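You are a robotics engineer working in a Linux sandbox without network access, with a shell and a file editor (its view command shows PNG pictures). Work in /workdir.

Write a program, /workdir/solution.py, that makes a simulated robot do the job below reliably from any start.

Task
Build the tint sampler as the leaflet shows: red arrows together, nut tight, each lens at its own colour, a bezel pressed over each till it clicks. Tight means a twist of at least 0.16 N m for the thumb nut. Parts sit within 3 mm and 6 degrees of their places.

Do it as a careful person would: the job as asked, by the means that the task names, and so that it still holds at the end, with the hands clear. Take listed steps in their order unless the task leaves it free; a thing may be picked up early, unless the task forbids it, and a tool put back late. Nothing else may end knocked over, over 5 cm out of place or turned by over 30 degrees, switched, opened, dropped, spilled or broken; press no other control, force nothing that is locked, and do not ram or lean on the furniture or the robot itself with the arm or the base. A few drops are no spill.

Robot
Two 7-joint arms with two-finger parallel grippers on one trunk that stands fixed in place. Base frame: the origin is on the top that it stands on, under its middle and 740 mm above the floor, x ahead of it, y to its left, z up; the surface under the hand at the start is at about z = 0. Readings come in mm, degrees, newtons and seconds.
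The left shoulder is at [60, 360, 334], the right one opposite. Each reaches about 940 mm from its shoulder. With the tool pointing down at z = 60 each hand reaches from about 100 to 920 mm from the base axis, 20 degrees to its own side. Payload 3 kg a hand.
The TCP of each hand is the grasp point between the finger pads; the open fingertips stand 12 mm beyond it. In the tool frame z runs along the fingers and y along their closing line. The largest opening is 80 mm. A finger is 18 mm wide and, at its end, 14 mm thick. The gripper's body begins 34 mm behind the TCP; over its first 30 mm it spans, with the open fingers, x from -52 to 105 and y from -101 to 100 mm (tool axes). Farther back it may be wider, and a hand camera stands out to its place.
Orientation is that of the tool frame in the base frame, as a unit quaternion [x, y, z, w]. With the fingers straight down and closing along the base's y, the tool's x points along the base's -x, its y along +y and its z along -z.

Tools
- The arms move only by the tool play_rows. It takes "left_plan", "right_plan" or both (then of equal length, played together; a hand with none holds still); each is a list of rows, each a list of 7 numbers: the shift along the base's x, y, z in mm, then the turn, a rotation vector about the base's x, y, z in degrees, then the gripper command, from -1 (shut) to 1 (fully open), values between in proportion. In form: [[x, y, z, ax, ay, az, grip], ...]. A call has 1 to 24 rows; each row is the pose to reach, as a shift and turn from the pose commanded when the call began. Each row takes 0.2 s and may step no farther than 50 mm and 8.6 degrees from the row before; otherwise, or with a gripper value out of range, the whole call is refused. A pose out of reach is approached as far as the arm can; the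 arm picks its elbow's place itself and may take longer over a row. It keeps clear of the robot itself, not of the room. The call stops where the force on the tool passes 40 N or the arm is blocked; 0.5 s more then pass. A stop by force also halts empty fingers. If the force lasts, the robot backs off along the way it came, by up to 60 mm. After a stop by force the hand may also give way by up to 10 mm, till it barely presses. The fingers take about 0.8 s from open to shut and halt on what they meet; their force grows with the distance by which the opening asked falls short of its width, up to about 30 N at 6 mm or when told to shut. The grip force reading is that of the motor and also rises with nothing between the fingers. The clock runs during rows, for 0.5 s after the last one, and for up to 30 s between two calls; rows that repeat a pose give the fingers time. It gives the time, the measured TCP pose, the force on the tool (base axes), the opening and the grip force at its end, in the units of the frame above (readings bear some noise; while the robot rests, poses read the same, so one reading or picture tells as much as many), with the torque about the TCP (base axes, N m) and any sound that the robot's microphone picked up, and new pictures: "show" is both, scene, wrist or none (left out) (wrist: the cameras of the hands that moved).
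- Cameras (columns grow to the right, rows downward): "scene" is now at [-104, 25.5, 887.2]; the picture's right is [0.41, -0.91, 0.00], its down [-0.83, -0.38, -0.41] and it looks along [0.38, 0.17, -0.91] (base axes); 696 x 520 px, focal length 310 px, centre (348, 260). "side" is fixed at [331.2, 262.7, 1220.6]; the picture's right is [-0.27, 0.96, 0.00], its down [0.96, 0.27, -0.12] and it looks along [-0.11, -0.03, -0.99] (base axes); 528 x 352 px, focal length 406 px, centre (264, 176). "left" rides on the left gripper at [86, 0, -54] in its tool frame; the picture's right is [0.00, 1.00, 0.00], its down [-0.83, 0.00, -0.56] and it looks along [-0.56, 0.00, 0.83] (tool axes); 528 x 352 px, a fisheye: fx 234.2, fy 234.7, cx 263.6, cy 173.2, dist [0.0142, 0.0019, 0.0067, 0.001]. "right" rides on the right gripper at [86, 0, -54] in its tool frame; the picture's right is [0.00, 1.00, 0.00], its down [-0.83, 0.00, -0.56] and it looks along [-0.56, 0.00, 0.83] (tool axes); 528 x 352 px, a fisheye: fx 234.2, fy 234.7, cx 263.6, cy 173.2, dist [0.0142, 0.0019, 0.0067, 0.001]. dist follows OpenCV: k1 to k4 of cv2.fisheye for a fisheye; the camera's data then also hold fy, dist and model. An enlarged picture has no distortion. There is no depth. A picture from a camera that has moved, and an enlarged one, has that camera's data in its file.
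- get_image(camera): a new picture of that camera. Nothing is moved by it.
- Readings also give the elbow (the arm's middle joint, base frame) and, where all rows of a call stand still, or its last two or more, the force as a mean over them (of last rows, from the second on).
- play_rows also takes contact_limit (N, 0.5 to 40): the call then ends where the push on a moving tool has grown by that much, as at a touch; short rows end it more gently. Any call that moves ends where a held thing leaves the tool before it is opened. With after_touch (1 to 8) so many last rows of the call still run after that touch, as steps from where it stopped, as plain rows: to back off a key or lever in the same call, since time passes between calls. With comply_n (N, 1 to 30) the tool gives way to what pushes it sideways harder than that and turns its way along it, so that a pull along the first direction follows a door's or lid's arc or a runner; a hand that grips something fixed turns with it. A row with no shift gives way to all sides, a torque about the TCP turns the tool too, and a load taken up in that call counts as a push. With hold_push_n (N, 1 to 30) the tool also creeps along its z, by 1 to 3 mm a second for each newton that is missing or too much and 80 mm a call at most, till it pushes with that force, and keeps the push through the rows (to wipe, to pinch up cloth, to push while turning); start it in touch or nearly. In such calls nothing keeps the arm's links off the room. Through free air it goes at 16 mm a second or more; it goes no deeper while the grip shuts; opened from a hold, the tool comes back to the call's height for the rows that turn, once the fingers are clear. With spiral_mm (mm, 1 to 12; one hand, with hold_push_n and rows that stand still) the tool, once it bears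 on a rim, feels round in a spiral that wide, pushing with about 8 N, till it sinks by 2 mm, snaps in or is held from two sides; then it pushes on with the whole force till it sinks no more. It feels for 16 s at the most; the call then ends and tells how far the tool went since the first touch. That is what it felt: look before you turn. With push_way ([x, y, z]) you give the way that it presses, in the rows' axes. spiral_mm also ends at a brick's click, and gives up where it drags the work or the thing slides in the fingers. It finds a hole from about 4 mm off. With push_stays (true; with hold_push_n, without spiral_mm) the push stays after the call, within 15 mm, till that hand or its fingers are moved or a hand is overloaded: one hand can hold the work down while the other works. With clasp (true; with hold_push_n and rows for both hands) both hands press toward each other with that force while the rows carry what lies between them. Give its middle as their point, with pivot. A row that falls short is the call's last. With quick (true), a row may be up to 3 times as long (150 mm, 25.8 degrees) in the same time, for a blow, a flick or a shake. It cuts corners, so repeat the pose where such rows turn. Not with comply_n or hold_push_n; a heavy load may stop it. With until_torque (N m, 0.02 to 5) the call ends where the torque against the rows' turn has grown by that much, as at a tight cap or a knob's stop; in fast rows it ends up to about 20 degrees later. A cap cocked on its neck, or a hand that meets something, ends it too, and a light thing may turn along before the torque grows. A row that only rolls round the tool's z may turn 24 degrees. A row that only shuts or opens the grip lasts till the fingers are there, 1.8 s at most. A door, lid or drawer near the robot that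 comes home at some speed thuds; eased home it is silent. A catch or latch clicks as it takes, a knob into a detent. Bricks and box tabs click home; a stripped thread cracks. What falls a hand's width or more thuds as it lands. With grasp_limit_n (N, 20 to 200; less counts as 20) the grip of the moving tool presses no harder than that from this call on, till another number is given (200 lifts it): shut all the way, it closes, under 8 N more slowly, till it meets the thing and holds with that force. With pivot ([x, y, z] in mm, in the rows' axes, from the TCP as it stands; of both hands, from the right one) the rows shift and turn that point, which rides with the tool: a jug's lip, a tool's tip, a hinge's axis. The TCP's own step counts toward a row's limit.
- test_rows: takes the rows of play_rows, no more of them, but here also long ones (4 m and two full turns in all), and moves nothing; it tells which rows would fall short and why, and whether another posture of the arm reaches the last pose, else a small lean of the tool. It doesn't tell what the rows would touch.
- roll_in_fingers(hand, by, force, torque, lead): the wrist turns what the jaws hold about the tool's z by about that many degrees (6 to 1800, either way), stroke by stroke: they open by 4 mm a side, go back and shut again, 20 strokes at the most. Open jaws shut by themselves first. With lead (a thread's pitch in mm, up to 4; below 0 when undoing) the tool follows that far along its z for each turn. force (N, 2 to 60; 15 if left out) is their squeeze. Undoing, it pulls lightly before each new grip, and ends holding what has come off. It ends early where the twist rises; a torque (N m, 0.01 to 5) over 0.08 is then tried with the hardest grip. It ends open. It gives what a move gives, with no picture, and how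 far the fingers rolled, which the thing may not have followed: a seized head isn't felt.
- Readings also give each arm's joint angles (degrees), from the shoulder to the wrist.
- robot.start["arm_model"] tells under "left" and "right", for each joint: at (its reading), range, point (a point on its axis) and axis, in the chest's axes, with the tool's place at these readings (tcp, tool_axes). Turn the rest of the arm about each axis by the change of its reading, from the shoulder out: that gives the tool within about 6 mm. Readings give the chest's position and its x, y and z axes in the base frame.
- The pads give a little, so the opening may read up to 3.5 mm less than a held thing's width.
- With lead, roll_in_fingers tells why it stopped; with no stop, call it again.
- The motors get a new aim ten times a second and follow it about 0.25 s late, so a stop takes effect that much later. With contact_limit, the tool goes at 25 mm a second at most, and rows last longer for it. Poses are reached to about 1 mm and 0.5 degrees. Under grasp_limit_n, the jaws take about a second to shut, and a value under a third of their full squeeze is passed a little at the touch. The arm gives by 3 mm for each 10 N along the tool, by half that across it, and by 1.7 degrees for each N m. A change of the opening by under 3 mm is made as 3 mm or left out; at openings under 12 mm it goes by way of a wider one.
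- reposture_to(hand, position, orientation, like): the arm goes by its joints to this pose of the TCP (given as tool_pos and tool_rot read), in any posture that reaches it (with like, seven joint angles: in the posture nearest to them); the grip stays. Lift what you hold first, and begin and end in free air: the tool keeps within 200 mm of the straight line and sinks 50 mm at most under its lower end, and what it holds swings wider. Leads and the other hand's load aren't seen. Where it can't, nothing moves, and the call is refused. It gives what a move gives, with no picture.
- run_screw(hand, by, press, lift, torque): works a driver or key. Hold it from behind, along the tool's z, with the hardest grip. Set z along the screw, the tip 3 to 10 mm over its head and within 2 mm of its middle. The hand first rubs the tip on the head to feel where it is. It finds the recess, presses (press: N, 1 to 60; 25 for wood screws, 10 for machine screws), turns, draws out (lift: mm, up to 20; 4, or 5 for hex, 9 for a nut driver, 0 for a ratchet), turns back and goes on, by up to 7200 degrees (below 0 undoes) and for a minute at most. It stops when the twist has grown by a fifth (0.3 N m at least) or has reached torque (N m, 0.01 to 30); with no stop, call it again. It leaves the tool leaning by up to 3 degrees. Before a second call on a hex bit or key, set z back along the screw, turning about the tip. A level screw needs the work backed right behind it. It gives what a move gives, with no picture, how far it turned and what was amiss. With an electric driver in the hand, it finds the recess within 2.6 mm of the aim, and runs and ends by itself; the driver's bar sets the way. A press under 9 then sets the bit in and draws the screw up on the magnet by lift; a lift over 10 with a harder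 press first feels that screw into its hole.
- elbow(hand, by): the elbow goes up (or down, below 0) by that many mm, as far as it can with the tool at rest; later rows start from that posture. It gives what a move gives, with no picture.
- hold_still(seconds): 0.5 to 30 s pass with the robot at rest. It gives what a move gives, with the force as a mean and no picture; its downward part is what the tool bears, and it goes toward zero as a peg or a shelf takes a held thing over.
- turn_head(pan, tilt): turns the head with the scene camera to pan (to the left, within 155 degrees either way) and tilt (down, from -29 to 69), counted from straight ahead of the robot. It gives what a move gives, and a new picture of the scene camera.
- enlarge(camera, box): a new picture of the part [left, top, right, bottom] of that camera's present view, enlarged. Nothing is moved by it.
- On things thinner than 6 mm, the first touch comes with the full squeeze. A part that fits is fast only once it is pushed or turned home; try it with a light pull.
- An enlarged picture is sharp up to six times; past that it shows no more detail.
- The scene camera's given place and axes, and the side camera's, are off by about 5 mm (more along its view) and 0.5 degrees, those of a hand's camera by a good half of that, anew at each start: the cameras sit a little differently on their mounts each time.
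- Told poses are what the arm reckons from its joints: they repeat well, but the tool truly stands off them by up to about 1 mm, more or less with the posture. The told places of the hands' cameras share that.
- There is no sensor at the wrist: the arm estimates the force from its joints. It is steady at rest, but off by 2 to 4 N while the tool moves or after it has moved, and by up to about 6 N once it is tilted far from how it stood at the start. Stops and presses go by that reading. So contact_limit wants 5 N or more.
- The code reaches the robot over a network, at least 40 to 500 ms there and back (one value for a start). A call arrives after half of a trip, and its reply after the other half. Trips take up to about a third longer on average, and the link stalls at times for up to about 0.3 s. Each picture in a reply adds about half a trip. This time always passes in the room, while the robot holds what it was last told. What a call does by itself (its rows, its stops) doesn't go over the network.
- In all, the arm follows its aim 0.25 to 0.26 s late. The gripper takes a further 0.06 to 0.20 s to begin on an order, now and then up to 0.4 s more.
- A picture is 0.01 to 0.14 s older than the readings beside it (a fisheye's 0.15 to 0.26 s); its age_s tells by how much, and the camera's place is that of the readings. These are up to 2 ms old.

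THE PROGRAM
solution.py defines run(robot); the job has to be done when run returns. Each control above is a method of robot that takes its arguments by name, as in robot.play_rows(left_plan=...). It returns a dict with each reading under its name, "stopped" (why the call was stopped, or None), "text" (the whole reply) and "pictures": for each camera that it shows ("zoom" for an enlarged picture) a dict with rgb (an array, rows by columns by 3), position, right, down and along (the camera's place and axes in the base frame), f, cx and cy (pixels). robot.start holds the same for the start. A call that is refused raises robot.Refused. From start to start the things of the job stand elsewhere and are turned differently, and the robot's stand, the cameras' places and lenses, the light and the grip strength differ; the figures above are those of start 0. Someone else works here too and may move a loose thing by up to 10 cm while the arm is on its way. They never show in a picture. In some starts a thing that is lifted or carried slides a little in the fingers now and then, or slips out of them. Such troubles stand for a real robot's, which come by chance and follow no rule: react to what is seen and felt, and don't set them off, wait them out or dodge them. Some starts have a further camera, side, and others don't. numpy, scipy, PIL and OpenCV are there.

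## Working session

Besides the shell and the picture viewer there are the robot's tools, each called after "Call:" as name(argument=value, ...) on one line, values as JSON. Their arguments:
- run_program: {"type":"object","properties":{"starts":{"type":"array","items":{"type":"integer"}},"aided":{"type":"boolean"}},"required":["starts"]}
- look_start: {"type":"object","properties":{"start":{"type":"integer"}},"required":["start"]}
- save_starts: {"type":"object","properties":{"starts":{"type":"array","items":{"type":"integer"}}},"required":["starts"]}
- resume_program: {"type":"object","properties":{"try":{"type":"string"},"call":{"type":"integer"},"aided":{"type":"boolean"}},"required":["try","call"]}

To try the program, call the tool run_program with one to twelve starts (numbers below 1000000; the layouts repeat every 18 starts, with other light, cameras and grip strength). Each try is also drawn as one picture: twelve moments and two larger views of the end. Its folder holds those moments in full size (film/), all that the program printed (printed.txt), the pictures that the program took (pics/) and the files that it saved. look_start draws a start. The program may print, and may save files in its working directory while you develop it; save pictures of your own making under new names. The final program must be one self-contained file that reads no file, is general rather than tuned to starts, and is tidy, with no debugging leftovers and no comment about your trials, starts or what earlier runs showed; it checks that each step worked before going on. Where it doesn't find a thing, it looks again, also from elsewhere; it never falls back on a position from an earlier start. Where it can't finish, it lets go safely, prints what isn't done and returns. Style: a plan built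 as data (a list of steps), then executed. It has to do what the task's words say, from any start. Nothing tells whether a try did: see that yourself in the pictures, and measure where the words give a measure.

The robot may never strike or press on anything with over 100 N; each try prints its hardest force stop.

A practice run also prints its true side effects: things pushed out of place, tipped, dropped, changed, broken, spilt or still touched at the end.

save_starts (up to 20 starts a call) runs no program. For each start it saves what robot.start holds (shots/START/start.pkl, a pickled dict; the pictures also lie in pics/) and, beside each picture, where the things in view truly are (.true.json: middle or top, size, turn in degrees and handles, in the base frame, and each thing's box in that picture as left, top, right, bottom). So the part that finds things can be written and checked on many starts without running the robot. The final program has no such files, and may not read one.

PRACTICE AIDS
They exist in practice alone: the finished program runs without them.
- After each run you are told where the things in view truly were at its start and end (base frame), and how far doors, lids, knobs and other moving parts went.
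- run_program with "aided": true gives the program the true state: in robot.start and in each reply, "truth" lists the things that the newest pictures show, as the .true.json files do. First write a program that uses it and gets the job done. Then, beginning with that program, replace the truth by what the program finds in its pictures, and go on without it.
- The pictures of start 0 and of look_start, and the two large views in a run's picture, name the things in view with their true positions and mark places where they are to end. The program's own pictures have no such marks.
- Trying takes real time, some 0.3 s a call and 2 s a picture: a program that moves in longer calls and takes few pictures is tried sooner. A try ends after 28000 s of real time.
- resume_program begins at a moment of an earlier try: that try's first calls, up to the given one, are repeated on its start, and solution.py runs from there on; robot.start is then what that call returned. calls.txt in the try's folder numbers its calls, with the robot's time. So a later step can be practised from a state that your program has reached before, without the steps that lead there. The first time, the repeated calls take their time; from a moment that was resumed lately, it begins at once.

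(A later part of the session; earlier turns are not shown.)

```bash
cd /workdir && cat src/g_room.py src/h_stock.py
```

```text
# ---------------------------------------------------------------- keeping clear

ALL_YAWS = np.arange(0.0, 360.0, 15.0)
SWINGS = [-150, -135, -120, -45, -30, 0, 30, 45, 120, 135, 150]
MAST = [(0, 0, 55, 105), (38, 0, 34, 105), (-10, 0, 32, 300), (-50, 0, 50, 900)]
# The gripper, its camera and the wrist as balls in the tool frame: x, y, z, radius.
GRIPPER = np.vstack([grid([-22, 22], [-89, -45, 0, 45, 89], [-46, -85], [13]), grid([0], [0], [-135, -200, -255], [48]),
                     [[-36, 0, -56, 17], [36, 0, -56, 22], [62, 0, -56, 20], [86, 0, -58, 24]]])
FINGER = np.vstack([grid([-5, 5], [4, 10], [7.5], [4.5]), [[0, 8, -6, 11], [0, 17, -24, 14]]])

Stance = namedtuple("Stance", "merit posture hand")


def best_of(options):
    return max(options, key=lambda option: option[0])


def tool_balls(opening, load=None, hold=None):
    """Balls round the hand and what it holds, in the tool frame."""
    finger = FINGER + [0, opening / 2, 0, 0]
    balls = [GRIPPER, finger, finger * [1, -1, 1, 1]]
    if load:
        rim = (SHAPES[load].radius - 5) * heading(np.arange(0, 360, 15 if load == "wheel" else 60)) + 5 * UP
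        balls.append(np.column_stack([hold(rim), np.full(len(rim), 5.0)]))
    return np.vstack(balls)


def arm_balls(chain, postures, tool):
    """Balls round an arm, as centres and radii: one set for the upper arm and one for all beyond the elbow."""
    points, directions, place, axes = chain.forward(postures)
    shoulder, upper_end, elbow, wrist = (points[:, joint] for joint in (0, 2, 3, 4))
    upper = [shoulder + share * (upper_end - shoulder) for share in (0.3, 0.55, 0.8)]
    upper += [joint + side * 62 * directions[:, k] for joint, k in ((shoulder, 1), (elbow, 3)) for side in (-1, 1)]
    fore = [wrist - back * directions[:, 4] for back in (0, 80, 160, 240)]
    fore += [wrist + side * 45 * directions[:, 5] for side in (-1, 1)]
    hand = tool[:, :3] @ axes.transpose(0, 2, 1) + place[:, None]
    return (np.stack(upper, 1), np.full(len(upper), 60.0)), \
        (np.concatenate([np.stack(fore, 1), hand], 1), np.concatenate([np.full(len(fore), 50.0), tool[:, 3]]))


def gap(these, those):
    """The least distance between two sets of balls, for each posture."""
    return (np.linalg.norm(these[0][:, :, None] - those[0][:, None], axis=-1) - these[1][:, None] - those[1]).min((1, 2))


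class Room:
    """What stands on the table, and postures and routes that keep the arms clear of it."""

    def __init__(self, hands):
        self.hands, self.things, self.leaflet = hands, [], None
        self.fixtures = MAST + [(*hand.chain.shoulder[:2], *post) for hand in hands for post in ((95, 140), (62, 334))]
        self.snags = []  # places where a finger met something unseen
        self.whim, self.chance = 0.0, np.random.default_rng(0)  # a whim varies the choice of stances

    def posts(self):
        """Upright cylinders round all that is in the way: x, y, radius, top."""
        held = [hand.load for hand in self.hands]
        table = (0, 0, 5000, 0 if self.leaflet else LEAFLET_HEIGHT)
        standing = [post for thing in self.things if thing.pose and thing not in held for post in thing.posts]
        return np.array([table, *self.fixtures, *self.snags, *standing], float)

    def clearance(self, hand, postures, tool, posts):
        """How far the arm keeps from everything, for each posture."""
        upper, outer = arm_balls(hand.chain, postures, tool)
        centres, radii = outer
        aside = apart(centres[:, :, None], posts) - posts[:, 2]
        above = centres[:, :, None, 2] - posts[:, 3]
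        distance = np.where((aside > 0) & (above > 0), np.hypot(aside, above), np.maximum(aside, above)).min(2)
        if self.leaflet:
            x, y, z = np.moveaxis(self.leaflet.inverse()(centres), -1, 0)
            face = (z * LEAFLET_DEPTH - x * LEAFLET_HEIGHT) / np.hypot(LEAFLET_DEPTH, LEAFLET_HEIGHT)
            distance = np.minimum(distance, np.max([face, -x, np.abs(y) - LEAFLET_WIDTH / 2, z - LEAFLET_HEIGHT], 0))
        other = next(other for other in self.hands if other is not hand)
        bodies = [[part[..., :5, :] if part.ndim > 1 else part[:5] for part in upper],
                  arm_balls(other.chain, other.posture[None], GRIPPER)[0]]
        return np.min([(distance - radii).min(1), *(gap(outer, body) for body in bodies)], 0)

    def merits(self, hand, place, opening, yaws):
        """For each yaw and each way to hold the arm, the posture over a place and its merit for going down there.

        The merit grows with the slack of the joints and with the clearance, and is negative where there is none.
        """
        posts, tool = self.posts(), tool_balls(opening)
        posts = posts[(apart(posts, place) > posts[:, 2]) & (apart(posts, place) < posts[:, 2] + 330)]
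        yaw, swing, flip = grid(yaws, SWINGS, [1, -1]).T
        high, low = (hand.chain.solve([*place[:2], z], yaw, swing, flip) for z in (max(HOVER, place[2]), place[2]))
        slack = np.minimum(hand.chain.slack(high), hand.chain.slack(low))
        merit, fit = np.full(len(yaw), -100.0), slack > 3.5
        if fit.any():
            clear = np.minimum(*(self.clearance(hand, postures[fit], tool, posts) for postures in (high, low)))
            ease = np.minimum(slack[fit], 15) + 0.3 * np.minimum(clear, 30) + np.minimum(clear, 8)
            ease += self.whim * self.chance.random(fit.sum()) - 0.025 * np.abs(swing[fit]) - 2.0 * (flip[fit] < 0)
            merit[fit] = np.where(clear > 1, np.maximum(ease, 0.1), clear - 2)
        merit -= 3e-4 * np.nan_to_num(np.abs(high - hand.posture).max(1)) * merit.clip(0)
        return merit.reshape(len(yaws), -1), high.reshape(len(yaws), -1, 7)

    def stances(self, hand, place, opening, yaws=ALL_YAWS):
        """The best stance over a place for each yaw."""
        merits, postures = self.merits(hand, place, opening, yaws)
        return [Stance(merits[k, best], postures[k, best], hand) for k, best in enumerate(merits.argmax(1))]

    def swivel(self, hand, place, opening):
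        """The stance over a place from which the hand can turn clockwise for long, and that angle."""
        merits, postures = self.merits(hand, place, opening, ALL_YAWS)
        ahead = np.minimum.accumulate([np.roll(merits, k, 0) for k in range(len(ALL_YAWS) - 1)])
        scores = ahead * np.linspace(0, 1, len(ahead))[:, None, None]
        steps, *start = np.unravel_index(scores.argmax(), scores.shape)
        return Stance(scores.max(), postures[tuple(start)], hand), ALL_YAWS[steps]

    def route(self, hand, goal):
        """Postures up to the goal, between which the arm can go straight by its joints."""
        chain, start, posts = hand.chain, hand.posture, self.posts()
        tool = tool_balls(hand.width, hand.load and hand.load.kind, hand.hold)
        at_ends = self.clearance(hand, np.array([start, goal]), tool, posts)

        def free(a, b):
            shares = np.linspace(0, 1, 4 + int(np.abs(b - a).max() / 4))[:, None]
            postures = a + shares * (b - a)
            places = chain.forward(postures)[2]
            strays = np.linalg.norm(places - places[0] - shares * (places[-1] - places[0]), axis=1).max()
            if strays > 160 or places[:, 2].min() < min(places[0, 2], places[-1, 2]) - 35:
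                return False
            from_ends = np.abs(postures[:, None] - [start, goal]).max(2)
            needed = np.minimum((at_ends - 4 + 0.5 * from_ends).min(1), 25)
            return (self.clearance(hand, postures, tool, posts) > needed).all()

        def length(*postures):
            return np.linalg.norm(np.diff(postures, axis=0), axis=1).sum()

        if free(start, goal):
            return [goal]
        ends = chain.forward(np.array([start, goal]))[2] - chain.shoulder
        share, reach, height, swing = grid(np.linspace(0, 1, 5), [260, 340, 420, 560], [130, 200, 320], SWINGS).T
        places = reach[:, None] * heading(np.interp(share, [0, 1], bearing(ends))) + chain.shoulder * [1, 1, 0]
        vias = chain.solve(places + height[:, None] * UP, 0.0, swing)
        vias[:, 6] = np.interp(share, [0, 1], [start[6], goal[6]])
        vias = vias[chain.slack(vias) > 3.5]
        vias = sorted(vias[self.clearance(hand, vias, tool, posts) > 25], key=lambda via: length(start, via, goal))
        firsts, lasts = [], []
        for via in vias:
            first, last = free(start, via), free(via, goal)
            if first and last:
                return [via, goal]
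            firsts += [via] * int(first)
            lasts += [via] * int(last)
        pairs = sorted(((a, b) for a in firsts[:40] for b in lasts[:40]), key=lambda pair: length(start, *pair, goal))
        for a, b in pairs:
            if free(a, b):
                return [a, b, goal]
        raise Setback(f"there is no clear route for the {hand.side} arm")

    def go(self, hand, goal):
        if np.abs(goal - hand.posture).max() > 0.5:
            for posture in self.route(hand, goal):
                hand.take_posture(posture)

    def park(self, hand):
        """Puts an arm away at its own side."""
        if not hand.parked:
            self.go(hand, hand.chain.solve(hand.berth, 0.0)[0])

    def travel(self, stance):
        """Takes one arm to a stance, with the other one out of the way."""
        if stance.merit <= 0:
            raise Setback(f"the {stance.hand.side} hand has no room there")
        self.park(next(other for other in self.hands if other is not stance.hand))
        self.go(stance.hand, stance.posture)
        return stance.hand


# ---------------------------------------------------------------- taking stock

TILES, TILE_REACH = grid([100, 500], [-600, -200, 200, 600], [0]), 200.0
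# Places and yaws from which the left hand looks round when the head's camera isn't enough; the right one mirrors them.
LOOKOUTS = [([430, 640, 400], -150), ([420, 130, 400], 180), ([150, 760, 400], -120)]


class Stock:
    """Knows where the parts are, and looks for them when that is in doubt."""

    def __init__(self, link, room):
        self.link, self.room = link, room
        self.foot, self.wheel, self.nut = Thing("foot"), Thing("wheel"), Thing("nut")
        self.lenses = {colour: Thing("lens", colour) for colour in TINTS}
        self.bezels = [Thing("bezel") for _ in POCKETS]
        self.parts = [self.foot, self.wheel, self.nut, *self.bezels, *self.lenses.values()]
        room.things += self.parts
        self.in_doubt = True
        self.drift = np.zeros(3)  # by how much the head's camera misplaces things
        self.decoys = []  # kinds and places that looked right from afar only
        self.bare = None

    def loose(self, kind):
        return [thing for thing in self.parts if thing.kind == kind and (thing.seat is None or kind == "foot")]

    def views(self, whole, enlarge):
        """Enlarged views, with their centres, of the tiles and the large parts that a camera sees."""
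        border = leaflet_border(10)
        leaflet = self.room.leaflet(np.vstack([border, border * [1, 1, 0]]))
        whole.hide(leaflet)
        large = [found.pose.p for kind in ("foot", "wheel") if self.loose(kind)
                 for found in matches(whole, SHAPES[kind], FROM_AFAR[kind][0], [300, 0], 750)[:1]]
        for centre, reach in [(centre, 30.0) for centre in large] + [(tile, TILE_REACH) for tile in TILES]:
            pixels = whole.project(centre + grid(*[np.linspace(-reach, reach, 5)] * 2, [0]))
            if whole.shows(pixels).mean() > 0.4 and (whole.fisheye is None or whole.scale(centre) > 0.3):
                margin = reach + (35 if reach == TILE_REACH else FOOT_RADIUS)
                view = enlarge(centre + grid([-margin, margin], [-margin, margin], [0]))
                view.hide(leaflet)
                yield view, centre, reach

    def head_views(self):
        for hand in self.room.hands:
            self.room.park(hand)
        for pan, tilt in ((0, 62), (15, 55), (-15, 55)):
            picture = self.link("turn_head", pan=pan, tilt=tilt)["pictures"]["scene"]
            whole = View(picture, told_camera(picture).shifted(self.drift))
            leaflet = find_leaflet(whole)
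            if leaflet.support > 0.4:
                self.room.leaflet, self.overview = leaflet.pose, whole
                return self.views(whole, lambda points: self.link.enlarged("scene", whole, whole.project(points)))
        raise Setback("the leaflet is nowhere to be seen")

    def rounds(self):
        """The views of a search, one standpoint after another."""
        yield self.head_views(), True
        for place, yaw in LOOKOUTS:
            for hand in sorted(self.room.hands, key=lambda hand: self.hidden_side() * hand.outward, reverse=True):
                posture = hand.chain.solve(np.multiply(place, [1, hand.outward, 1]), yaw * hand.outward)[0]
                self.room.travel(Stance(1, posture, hand))
                hand.grip(FULL_OPENING)
                yield self.views(hand.look(), hand.look), False

    def hidden_side(self):
        """The side on which the bench reaches farther, as the foot's place tells."""
        return self.foot.pose.p[1] if self.foot.pose else 1.0

    def likeliest(self, sighted):
        """For each kind, the best sightings that don't overlap each other or what is known."""
        taken = [(thing.pose.p, SHAPES[thing.kind].radius) for thing in self.bezels + [self.nut] if thing.seat]
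        chosen = {}
        for kind in FROM_AFAR:
            chosen[kind], radius = [], SHAPES[kind].radius
            decoys = [place for other, place in self.decoys if other == kind]
            decoys += list(self.wheel.pose(POCKETS)) if self.wheel.seat and kind == "lens" else []
            for found in sorted((found for found in sighted if found.kind == kind), key=lambda found: -found.support):
                if len(chosen[kind]) < len(self.loose(kind)) and all(apart(found.pose.p, place) > 15 for place in decoys) \
                        and all(apart(found.pose.p, place) > max(size, radius) for place, size in taken):
                    chosen[kind].append(found)
                    taken += [] if kind == "foot" and self.wheel.seat else [(found.pose.p, radius)]
        return chosen

    def adopt(self, kind, found):
        """Gives each loose thing of a kind the sighting that suits its colour and its last place best."""
        things = self.loose(kind)
        costs = np.array([[0.05 * (not thing.pose or apart(thing.pose.p, one.pose.p) > 25) for thing in things] for one in found])
        if kind == "lens":
            costs += unlikeness([one.colour for one in found], [thing.colour for thing in things])
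        for one, thing in zip(*linear_sum_assignment(costs)):
            thing, one = things[thing], found[one]
            if not thing.seat:
                thing.pose, thing.rough = one.pose, one.rough
            elif apart(thing.pose.p, one.pose.p) > 6 or abs(wrap(thing.pose.yaw - one.pose.yaw)) > 5:
                self.move_sampler(one.pose.shifted(FOOT_TOP * UP))

    def survey(self):
        """Looks for the loose parts from one standpoint after another, till none is missing."""
        sighted = []
        for views, rough in self.rounds():
            sighted += [found for view, centre, reach in views for kind in FROM_AFAR if self.loose(kind)
                        for found in sightings(view, kind, centre, reach, rough)]
            chosen = self.likeliest(sighted)
            for kind, found in chosen.items():
                if found:
                    self.adopt(kind, found)
            if all(len(found) == len(self.loose(kind)) for kind, found in chosen.items()):
                break
        else:
            if not all(thing.pose for thing in self.parts):
                raise Setback("not found: " + ", ".join(thing.name for thing in self.parts if not thing.pose))
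        if self.bare is None:
            self.note_fixtures()
        self.in_doubt = False

    def note_fixtures(self):
        """Notes the pegs that the lenses lie on, and the bare places on the mat."""
        for lens in self.lenses.values():
            self.room.things.append(Thing("peg", pose=level(lens.pose.p * [1, 1, 0])))
            self.room.things[-1].rough = lens.rough
        mat = np.nanmedian([ring_colour(self.overview, bezel.pose, [36, 40], 0) for bezel in self.bezels], 0)
        self.bare = bare_places(self.overview, mat)

    def correct(self, thing, pose):
        """Takes a close sighting over. What the head's camera saw along with the thing is off by as much."""
        if thing.rough and abs(pose.p[2] - thing.pose.p[2]) < 5:
            error = (pose.p - thing.pose.p) * [1, 1, 0]
            self.drift += error
            for other in self.room.things:
                other.pose = other.pose.shifted(error * other.rough)
        thing.pose, thing.rough = pose, False

    def miss(self, thing):
        self.in_doubt = True
        self.decoys = self.decoys[-1:] + [(thing.kind, thing.pose.p)] * (thing.kind in ("lens", "bezel"))
        raise Setback(f"the {thing.name} is not where it was")

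    def fit(self, thing, seat):
        thing.seat, thing.pose, thing.rough = seat, self.wheel.pose @ seat, False

    def move_sampler(self, wheel):
        for thing in self.parts:
            thing.pose = wheel @ thing.seat if thing.seat else thing.pose

    def refit_sampler(self, view):
        """Finds the mounted wheel anew in a close view."""
        covered = [apart(POCKETS, bezel.seat.p).argmin() for bezel in self.bezels if bezel.seat]
        guess = level([*self.wheel.pose.p[:2], FOOT_TOP], self.wheel.pose.yaw)
        fit = view.locate(wheel_shape(covered, bool(self.nut.seat)), guess, np.array([3, 3, 0.8, 0.1, 0.1, 1.5]))
        if fit.support < 0.42:
            self.miss(self.wheel)
        self.move_sampler(level(fit.pose.p, fit.pose.yaw))
```

```bash
cd /workdir && cat src/i_handle.py src/j_job.py src/z_debug.py
```

```text
# ---------------------------------------------------------------- handling parts

# How each kind is held: the opening on the way down, the reading with it in the fingers, and the height of the
# grasp point over its underside.
Grip = namedtuple("Grip", "wide width height")
GRIPS = {"wheel": Grip(50.0, 33.0, 20.0), "nut": Grip(44.0, 28.8, 16.0),
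         "lens": Grip(52.0, 37.9, 12.3), "bezel": Grip(65.0, 50.9, 14.3)}
ASKEW = 4.0  # a part that leans more than this in the fingers is laid down and taken again
AT_SEAT = 7.0  # a part that lies nearer than this to its seat is worked into it where it lies
SEARCH = 30.0  # how far from its expected place a close look seeks a thing


def grips(hand, kind):
    return abs(hand.width - GRIPS[kind].width) < 3.0


def grasp_point(kind, pose):
    """Where the grasp point goes for a part that lies so; the fingers reach lower on one that leans."""
    middle = SHAPES[kind].height / 2 if kind != "wheel" else 0.0
    return pose(middle * UP) + (GRIPS[kind].height - middle - np.interp(pose.tilt, [10, 35], [0, 5])) * UP


def grasp_yaws(pose):
    """A part that leans is taken at the ends of its level diameter."""
    return ALL_YAWS if pose.tilt < 8 else bearing(pose.R[:, 2]) + grid([0, 180], [-8, 0, 8]).sum(1)


class Handler:
    """Picks parts up, carries them and lets them go."""

    def __init__(self, room, stock):
        self.room, self.stock, self.hands = room, stock, room.hands

    def stance(self, hands, place, opening, yaws=ALL_YAWS):
        """The best stance of these hands over a place; an arm that is out already is preferred."""
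        options = [best_of(self.room.stances(hand, place, opening, yaws)) for hand in hands]
        return max(options, key=lambda stance: stance.merit * (1 if stance.hand.parked else 2))

    def sight(self, hand, thing):
        """Finds exactly how a thing under the hand lies, and returns the view."""
        shape = SHAPES[thing.kind]
        view = hand.look(None if shape.radius > 100 else envelope(level(thing.pose.p), shape.radius + SEARCH, shape.height))
        pose = pinpoint(view, thing, SEARCH)
        if pose is None:
            self.stock.miss(thing)
        self.stock.correct(thing, pose)
        return view

    def visit(self, thing, yaws=ALL_YAWS):
        """Brings a hand over a thing and looks at it; returns the hand and its view."""
        hand = self.room.travel(self.stance(self.hands, [*thing.pose.p[:2], HOVER], FULL_OPENING, yaws))
        hand.grip(FULL_OPENING)
        return hand, self.sight(hand, thing)

    def on_sampler(self, thing):
        return apart(thing.pose.p, self.stock.foot.pose.p) < FOOT_RADIUS

    def choose(self, things, seat):
        """The thing, and the stance over it, from which a hand best brings it to a seat; also whether it can."""
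        options = []
        for hand, thing in ((hand, thing) for hand in self.hands for thing in things):
            grip, yaws = GRIPS[thing.kind], grasp_yaws(thing.pose)
            takes = self.room.stances(hand, grasp_point(thing.kind, thing.pose), grip.wide, yaws)
            if thing.kind == "wheel":
                puts = self.room.stances(hand, grasp_point("wheel", seat), grip.wide, yaws + seat.yaw - thing.pose.yaw)
            else:
                puts = [best_of(self.room.stances(hand, grasp_point(thing.kind, seat), grip.wide))] * len(takes)
            for take, put in zip(takes, puts):
                merit = min(take.merit, put.merit) + 0.1 * (take.merit + put.merit) if put.merit > 0 else 1e-3 * take.merit
                merit *= (1 if hand.parked else 1.6) * (1000 if self.on_sampler(thing) else 1)
                options.append((merit if take.merit > 0 else -1, thing, take, put.merit > 0))
        return best_of(options)[1:]

    def pick(self, thing, stance, seat=None):
        """Takes a thing that lies under the stance and lifts it, unless it is at its seat already."""
        grip = GRIPS[thing.kind]
        hand = self.room.travel(stance)
        hand.grip(grip.wide)
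        view, yaw = self.sight(hand, thing), hand.yaw
        if seat and apart(thing.pose.p, seat.p) < AT_SEAT:
            raise Setback(f"the {thing.name} lies at its seat")
        if np.abs(wrap(grasp_yaws(thing.pose) - yaw)).min() > 8:
            raise Setback(f"the {thing.name} leans")
        if not hand.lower(pointing_down(grasp_point(thing.kind, thing.pose), yaw)):
            for side in (-1, 1):
                x, y, z = hand.pose([0, side * (grip.wide / 2 + 7), TIP])
                self.room.snags = self.room.snags[-3:] + [(x, y, 3.0, z + 2)]
            raise Setback(f"the fingers met something beside the {thing.name}")
        hand.grip(SHUT)
        if not grips(hand, thing.kind):
            raise Setback(f"the fingers did not get the {thing.name}")
        pose = thing.pose if thing.kind == "wheel" else thing.pose @ level([0, 0, 0], yaw - thing.pose.yaw)
        hand.hold = hand.pose.inverse() @ pose
        if self.on_sampler(thing):
            hand.move(hand.aim.shifted(10 * UP), contact_limit=9)
        hand.load = thing
        hand.rise()
        self.check_load(hand)
        return view

    def note_loss(self, hand):
        """If the load has left the fingers, it has to be looked for."""
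        if hand.load and not grips(hand, hand.load.kind):
            hand.load.pose = level([*hand.pose.p[:2], 0], hand.load.pose.yaw)
            hand.load, self.stock.in_doubt = None, True

    def check_load(self, hand):
        name = hand.load.name
        self.note_loss(hand)
        if not hand.load:
            raise Setback(f"the {name} slipped out of the fingers")

    def fetch(self, things, seat):
        """Gets one of the things into a hand that can bring it to the seat, by way of the mat if need be."""
        for _ in range(3):
            thing, stance, direct = self.choose(things, seat)
            view = self.pick(thing, stance, seat)
            if direct and thing.pose.tilt < ASKEW:
                return stance.hand, view
            self.lay_down(stance.hand)
            things = [thing]
        raise Setback(f"no hand can bring the {thing.name} to its place")

    def carry(self, hand, seat, stance=None):
        """Takes the load over its seat, in the best stance unless one is given."""
        kind = hand.load.kind
        yaws = ALL_YAWS if kind != "wheel" else [seat.yaw + hand.yaw - (hand.pose @ hand.hold).yaw]
        self.room.travel(stance or self.stance([hand], grasp_point(kind, seat), GRIPS[kind].wide, yaws))
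        self.check_load(hand)

    def refit_hold(self, hand, view):
        """Finds how the load sits in the fingers, and masks it in the view."""
        shape = SHAPES[hand.load.kind]
        spread = [2, 2, 1, 1, 1, 2] if hand.load.kind == "wheel" else [1.8, 0.8, 1, 1, 2.5, 0.1]
        fit = view.locate(shape, hand.pose @ hand.hold, np.array(spread))
        if fit.support > 0.5:
            hand.hold = hand.pose.inverse() @ fit.pose
        if fit.support < 0.5 or fit.pose.tilt > ASKEW:
            raise Setback(f"the {hand.load.name} has shifted in the fingers")
        view.hide(envelope(fit.pose, shape.radius + 2, shape.height + 1))

    def goal(self, hand, seat):
        """The tool's pose with the load at its seat; a round part keeps its yaw."""
        yaw = seat.yaw if hand.load.kind == "wheel" else (hand.pose @ hand.hold).yaw
        return level(seat.p, yaw) @ hand.hold.inverse()

    def line_up(self, hand, seat, height, stance=None):
        """Holds the load this high over a seat on the wheel, looks at both, and returns the tool's goal."""
        wheel, shape = self.stock.wheel, SHAPES[hand.load.kind]
        self.carry(hand, wheel.pose @ seat, stance)
        hand.move(self.goal(hand, wheel.pose @ seat).shifted(height * UP))
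        view = hand.look(np.vstack([envelope(hand.pose @ hand.hold, shape.radius + 5, shape.height), envelope(wheel.pose @ seat, 50, 0)]))
        self.check_load(hand)
        self.refit_hold(hand, view)
        self.stock.refit_sampler(view)
        return self.goal(hand, wheel.pose @ seat)

    def let_go(self, hand):
        """Opens the fingers and takes the hand up."""
        if hand.load:
            hand.load.pose, hand.load = hand.pose @ hand.hold, None
        if hand.opening == SHUT:
            hand.grip(round(hand.width + 10))
        hand.rise()

    def lay_down(self, hand):
        """Lays the load on a bare place of the mat, where both hands reach it if there is such a place."""
        thing, (places, bare), posts = hand.load, self.stock.bare, self.room.posts()[1:]
        shape, grip = SHAPES[thing.kind], GRIPS[thing.kind]
        room = np.minimum(bare, (apart(places[:, None], posts) - posts[:, 2]).min(1))
        places = [*places[(room > shape.radius + 35) & (places[:, :2] % 40 == 0).all(1)]]
        places += [thing.pose.p * [1, 1, 0]] * int(thing.pose.p[2] < 3)
        options = []
        for place in sorted(places, key=lambda place: apart(place, hand.pose.p)):
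            own, other = (self.stance([one], place + grip.height * UP, grip.wide)
                          for one in sorted(self.hands, key=lambda one: one is not hand))
            options.append((min(own.merit, 12) * (1.0 if other.merit > 5 else 0.1), own))
            if options[-1][0] == 12:
                break
        if not options:
            raise Setback(f"there is no room to lay the {thing.name} down")
        self.room.travel(best_of(options)[1])
        self.check_load(hand)
        lowest = envelope(hand.pose @ hand.hold, shape.radius, 0)[:, 2].min()
        hand.lower(hand.aim.shifted(-min(lowest - 0.5, hand.aim.p[2] - TIP - 0.5) * UP))
        self.let_go(hand)
        thing.pose = level(thing.pose.p * [1, 1, 0], thing.pose.yaw)

    def free_hands(self):
        """Leaves both hands empty and at least at their hovering height."""
        for hand in self.hands:
            self.note_loss(hand)
            if hand.load:
                hand.rise()
                self.lay_down(hand)
            self.let_go(hand)


# ---------------------------------------------------------------- the job

NUT_START = 8.5  # how far the nut rides above the hub when it meets the thread
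TIGHT = 0.3  # N m; well over what is asked, since the twist reading is coarse
TRIES = 8


class Job:
    """The steps of the leaflet. Each may be begun again after a setback."""

    def __init__(self, robot):
        self.link = Link(robot)
        self.hands = [Hand(self.link, side) for side in ("left", "right")]
        self.room = Room(self.hands)
        self.stock = Stock(self.link, self.room)
        self.handler = Handler(self.room, self.stock)
        self.pockets = None  # for each colour, the seat of its lens and bezel in the wheel's frame
        self.snaps_before = {}  # for each colour, the snaps heard before its bezel's turn came

    def get_ready(self):
        for hand in self.hands:
            self.room.park(hand)
        for hand in self.hands:
            hand.grip(FULL_OPENING)
            hand.calibrate()

    def mount_wheel(self):
        stock, handler, wheel = self.stock, self.handler, self.stock.wheel
        handler.visit(stock.foot, stock.foot.pose.yaw + grid([-70, 70], range(-45, 46, 15)).sum(1))
        seat = level([*stock.foot.pose.p[:2], stock.foot.pose.p[2] + FOOT_TOP], stock.foot.pose.yaw)
        if apart(wheel.pose.p, seat.p) > AT_SEAT:
            hand, view = handler.fetch([wheel], seat)
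            dots = read_dots(view, wheel.pose)
            if dots is None:
                raise Setback("the wheel's dots can't be read")
            self.pockets = {colour: Pose(POCKETS[pocket]) for colour, pocket in dots.items()}
            handler.carry(hand, seat)
            handler.refit_hold(hand, hand.look(envelope(hand.pose @ hand.hold, 80, 0)))
            goal = handler.goal(hand, seat)
            hand.move(goal.shifted((HOVER - goal.p[2]) * UP))
            if not hand.lower(goal.shifted(27 * UP)) or hand.rock_down(goal, 27, -0.5) > 2.5:
                raise Setback("the wheel did not go onto the post")
            handler.let_go(hand)
        else:
            hand = next(hand for hand in self.hands if not hand.parked)
        view = handler.sight(hand, wheel)
        if np.linalg.norm(wheel.pose.p - seat.p) > 3 or abs(wrap(wheel.pose.yaw - seat.yaw)) > 5:
            raise Setback("the wheel does not sit right")
        stock.fit(wheel, Pose([0, 0, 0]))
        stock.fit(stock.foot, Pose(-FOOT_TOP * UP))

    def start_nut(self):
        """Sets the nut on the stud and turns it into the thread."""
        handler, seat = self.handler, Pose((HUB_TOP + NUT_START) * UP)
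        hand, _ = handler.fetch([self.stock.nut], self.stock.wheel.pose @ seat)
        stance, span = self.room.swivel(hand, grasp_point("nut", self.stock.wheel.pose @ seat), GRIPS["nut"].wide)
        goal = handler.line_up(hand, seat, 14, stance)
        if not hand.lower(goal.shifted(6 * UP)) or hand.rock_down(goal, 6, -1.5) > 2.2:
            raise Setback("the nut did not go onto the stud")
        hand.load = None
        self.stock.fit(self.stock.nut, seat)
        hand.screw(span)
        handler.let_go(hand)

    def twist(self, hand, count):
        """Turns on in small steps; yields the twist reading after each."""
        for _ in range(count):
            hand.screw(5.0)
            yield hand.reading("wrist_torque")[2]

    def proves_tight(self, hand):
        """Takes the nut and turns it on slowly, till the twist is surely enough."""
        idle = np.mean(list(self.twist(hand, 4)))
        self.take_nut(hand)
        twists = [0.0, 0.0]
        for reading in self.twist(hand, 14):
            twists.append(reading - idle)
            if np.mean(twists[-3:]) > TIGHT:
                return True
        return False

    def take_nut(self, hand):
        hand.grip(SHUT)
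        if not grips(hand, "nut"):
            raise Setback("the fingers did not get the nut")

    def fasten_nut(self):
        stock, handler, nut = self.stock, self.handler, self.stock.nut
        if apart(nut.pose.p, stock.wheel.pose.p) > AT_SEAT:
            self.start_nut()
        stance, span = max((self.room.swivel(hand, grasp_point("nut", nut.pose), GRIPS["nut"].wide) for hand in self.hands),
                           key=lambda option: option[0].merit * (1 if option[0].hand.parked else 1.3))
        snug = tight = False
        for _ in range(int(3600 / max(span, 60)) + 4):
            hand = self.room.travel(stance)
            hand.grip(GRIPS["nut"].wide)
            nut.seat = None
            handler.sight(hand, nut)
            place = stock.wheel.pose.inverse()(nut.pose.p)
            if apart(place) > AT_SEAT:
                raise Setback("the nut has come off the stud")
            nut.seat = Pose(place * UP)
            if tight and place[2] > HUB_TOP + 2.5:
                raise Setback("the nut is stuck above the hub")
            if tight:
                return
            if not hand.lower(pointing_down(grasp_point("nut", nut.pose), hand.yaw)):
                raise Setback("the fingers met something beside the nut")
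            if snug:
                snug = tight = self.proves_tight(hand)
            else:
                self.take_nut(hand)
                snug = bool(hand.screw(span, until_torque=0.25)["stopped"])
            handler.let_go(hand)
        raise Setback("the nut does not get tight")

    def offset(self, thing, seat):
        """Where a part lies as seen from its seat."""
        return (self.stock.wheel.pose @ seat).inverse()(thing.pose.p)

    def seat_lens(self, colour):
        stock, handler, lens, seat = self.stock, self.handler, self.stock.lenses[colour], self.pockets[colour]
        if apart(self.offset(lens, seat)) > AT_SEAT:
            hand, _ = handler.fetch([lens], stock.wheel.pose @ seat)
            goal = handler.line_up(hand, seat, 30)
            if not hand.lower(goal.shifted(7 * UP)):
                raise Setback(f"the {lens.name} met something over its pocket")
            tips_on_rim = RIM_TOP - PLATE - (goal.p[2] - TIP - (stock.wheel.pose @ seat).p[2])
            height = hand.rock_down(goal, 7, max(tips_on_rim, 0) - 1.3)
            hand.play([goal.shifted(height * UP)])
            handler.let_go(hand)
            view = handler.sight(hand, lens)
        else:
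            hand, view = handler.visit(lens)
        for _ in range(3):
            stock.refit_sampler(view)
            off = self.offset(lens, seat)
            if apart(off) > AT_SEAT:
                break
            if lens.pose.tilt < 2.5 and np.linalg.norm(off) < 2.5:
                if not holds_lens(view, stock.wheel.pose @ seat):
                    stock.miss(lens)
                return stock.fit(lens, seat)
            hand = self.centre_lens(lens, stock.wheel.pose @ seat)
            view = handler.sight(hand, lens)
        raise Setback(f"the {lens.name} is not in its pocket")

    def centre_lens(self, lens, pocket):
        """Closes the fingers round a lens that rests on its pocket's rim, so that it slides in."""
        yaws = bearing(lens.pose.p - pocket.p) + grid([-90, 90], [-15, 0, 15]).sum(1)
        place = pocket.p + (RIM_TOP - PLATE + TIP + 0.6) * UP
        hand = self.room.travel(self.handler.stance(self.hands, place + 3 * UP, 58.0, yaws))
        hand.grip(58.0)
        hand.lower(pointing_down(place, hand.yaw))
        hand.grip(2 * LENS_RADIUS - 1)
        hand.grip(GRIPS["lens"].wide)
        hand.rise()
        return hand

    def press(self, hand, pose):
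        """Presses down from a pose, harder and harder, till something snaps."""
        before = self.link.snaps
        for depth in (3.5, 7.0, 10.0, 13.0):
            stopped = hand.play(hand.way(pose.shifted(-depth * UP), 1.5))["stopped"]
            if stopped or self.link.snaps > before or np.linalg.norm(hand.reading("wrist_force")) > 30:
                break
        hand.play([pose])

    def press_bezel(self, colour):
        stock, handler, seat = self.stock, self.handler, self.pockets[colour]
        before = self.snaps_before.setdefault(colour, self.link.snaps)
        bezel = min(stock.loose("bezel"), key=lambda bezel: apart(self.offset(bezel, seat)))
        if apart(self.offset(bezel, seat)) > AT_SEAT:
            hand, _ = handler.fetch(stock.loose("bezel"), stock.wheel.pose @ seat)
            bezel = hand.load
            for _ in range(3):
                goal = handler.line_up(hand, seat, 32)
                if hand.lower(goal.shifted(7 * UP)) and hand.rock_down(goal, 7, -0.5) < 2.0 or self.link.snaps > before:
                    break
                hand.rise()
            else:
                raise Setback("the bezel does not go over the rim")
            bezel.pose, hand.load = stock.wheel.pose @ seat, None
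            if self.link.snaps == before:
                self.press(hand, goal)
            handler.let_go(hand)
            view = handler.sight(hand, bezel)
        else:
            hand, view = handler.visit(bezel)
        if self.link.snaps == before and apart(self.offset(bezel, seat)) < 2.5:
            top = bezel.pose.p + (BEZEL_TOP + TIP) * UP
            hand.grip(2 * BEZEL_HOLE + 1)
            above = pointing_down(top, hand.yaw)
            hand.move(above.shifted(2 * UP))
            self.press(hand, above)
            hand.rise()
            handler.sight(hand, bezel)
        if self.link.snaps == before or np.linalg.norm(self.offset(bezel, seat)) > 3:
            handler.pick(bezel, handler.choose([bezel], stock.wheel.pose @ seat)[1])
            raise Setback("the bezel did not click")
        stock.fit(bezel, seat)

    def stand_clear(self):
        for hand in self.hands:
            self.room.park(hand)

    def attempt(self, step):
        """Does a step, and begins it again after a setback; returns the last setback if it can't be done."""
        for failures in range(TRIES):
            self.room.whim = 3.0 * failures
            try:
                self.handler.free_hands()
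                if step.needs_parts and self.stock.in_doubt:
                    self.stock.survey()
                return step.action(self, *step.arguments)
            except Setback as setback:
                print(f"{step.title}: {setback}")
                reason = setback
        return reason


Step = namedtuple("Step", "title action arguments needs_parts", defaults=((), True))
PLAN = [
    Step("get the hands ready", Job.get_ready, needs_parts=False),
    Step("put the wheel on the foot, arrows together", Job.mount_wheel),
    Step("screw the thumb nut tight", Job.fasten_nut),
    *(Step(f"seat the {colour} lens", Job.seat_lens, (colour,)) for colour in TINTS),
    *(Step(f"press a bezel over the {colour} lens", Job.press_bezel, (colour,)) for colour in TINTS),
    Step("take the hands clear", Job.stand_clear, needs_parts=False),
]


def run(robot):
    job = Job(robot)
    for number, step in enumerate(PLAN):
        if job.attempt(step):
            job.attempt(PLAN[-1])
            print("Not done:", "; ".join(step.title for step in PLAN[number:-1] or [step]))
            return
    print("The tint sampler is built.")


# ---- development trace
import pickle as _pk, time as _tm
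np.set_printoptions(precision=2, suppress=True, linewidth=200)
_T = open('trace.txt', 'w', buffering=1); _S = {'n': 0, 'link': None}
def _log(*a): print('%6.1f' % (_S['link'].readings['time_s'] if _S['link'] else 0), *a, file=_T)
def _p(P): return 'None' if P is None else '%s yaw %.1f tilt %.1f' % (P.p, P.yaw, P.tilt)
def _keep(view, tag):
    _S['n'] += 1; name = 'v%03d_%s' % (_S['n'], tag)
    d = dict(view.__dict__); d['rgb'] = d['rgb'].astype(np.uint8); d['camera'] = (view.camera.p, view.camera.R)
    _pk.dump(d, open(name + '.pkl', 'wb')); return name
def _wrap(owner, name, after=None, before=None):
    f = owner[name] if isinstance(owner, dict) else getattr(owner, name)
    def g(*a, **k):
        if before: before(*a, **k)
        r = f(*a, **k)
        if after: after(r, *a, **k)
        return r
    owner.__setitem__(name, g) if isinstance(owner, dict) else setattr(owner, name, g)
def _call(r, link, control, **k):
    _S['link'] = link; _S['calls'] = _S.get('calls', 0) + 1
    if r.get('stopped') or r.get('heard'): _log('   ! call', _S['calls'], control, r.get('stopped'), r.get('heard'))
_wrap(Link, '__call__', _call)
_wrap(Job, 'attempt', before=lambda job, step: _log('== STEP', step.title, 'call', _S.get('calls', 0)))
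_wrap(Setback, '__init__', before=lambda s, *a: _log('   SETBACK', *a, 'call', _S.get('calls', 0)))
_last = {}
_wrap(View, 'locate', lambda r, *a: _last.update(fit=r, all=_last.get('all', []) + [round(r.support, 2)]))
_wrap(globals(), 'pinpoint', lambda r, view, thing, reach: _log('  sight', thing.name, _p(r), 'was', thing.pose.p, _last['all'], _keep(view, thing.kind)), lambda *a: _last.update(all=[]))
_wrap(Stock, 'refit_sampler', lambda r, s, view: _log('  wheel', _p(s.wheel.pose), 'sup %.2f' % _last['fit'].support), lambda s, view: None)
_wrap(Handler, 'refit_hold', lambda r, s, h, view: _log('  hold', h.hold.p, 'tilt %.1f' % h.hold.tilt, 'sup %.2f' % _last['fit'].support, 'w', h.width), lambda s, h, view: _log('  look', _keep(view, 'hold')))
_wrap(Hand, 'rock_down', lambda r, h, goal, *a: _log('  rock', a, '%.2f' % r, 'xy', (h.pose.p - goal.p)[:2], 'F', h.reading('wrist_force'), 'w', h.width))
_wrap(Hand, 'screw', lambda r, h, angle, **k: _log('  screw', angle, 'z %.1f' % h.pose.p[2], 'Tz', h.reading('wrist_torque')[2], 'F', h.reading('wrist_force'), h.posture.round()))
_wrap(Hand, 'calibrate', lambda r, h: _log('  calibrate', r, h.mount.p))
_wrap(Room, 'travel', lambda r, room, st: _log('  travel', st.hand.side, 'merit %.1f' % st.merit, st.hand.pose.p.round(), 'yaw %.0f' % st.hand.yaw, st.hand.posture.round()))
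_wrap(Stock, 'survey', lambda r, s: _log('  survey', [(t.name, *t.pose.p[:2].round().tolist()) for t in s.parts if t.seat is None]))
_wrap(Stock, 'likeliest', lambda r, s, x: _log('  round', {k: [round(f.support, 2) for f in v] for k, v in r.items() if v}))
_wrap(Job, 'press', lambda r, job, h, pose: _log('  pressed', '%.2f' % (h.pose.p[2] - pose.p[2]), 'w', h.width))
_wrap(Stock, 'fit', before=lambda s, thing, seat: _log('  FIT', thing.name, (s.wheel.pose @ seat).inverse()(thing.pose.p), 'tilt %.1f' % thing.pose.tilt))
```

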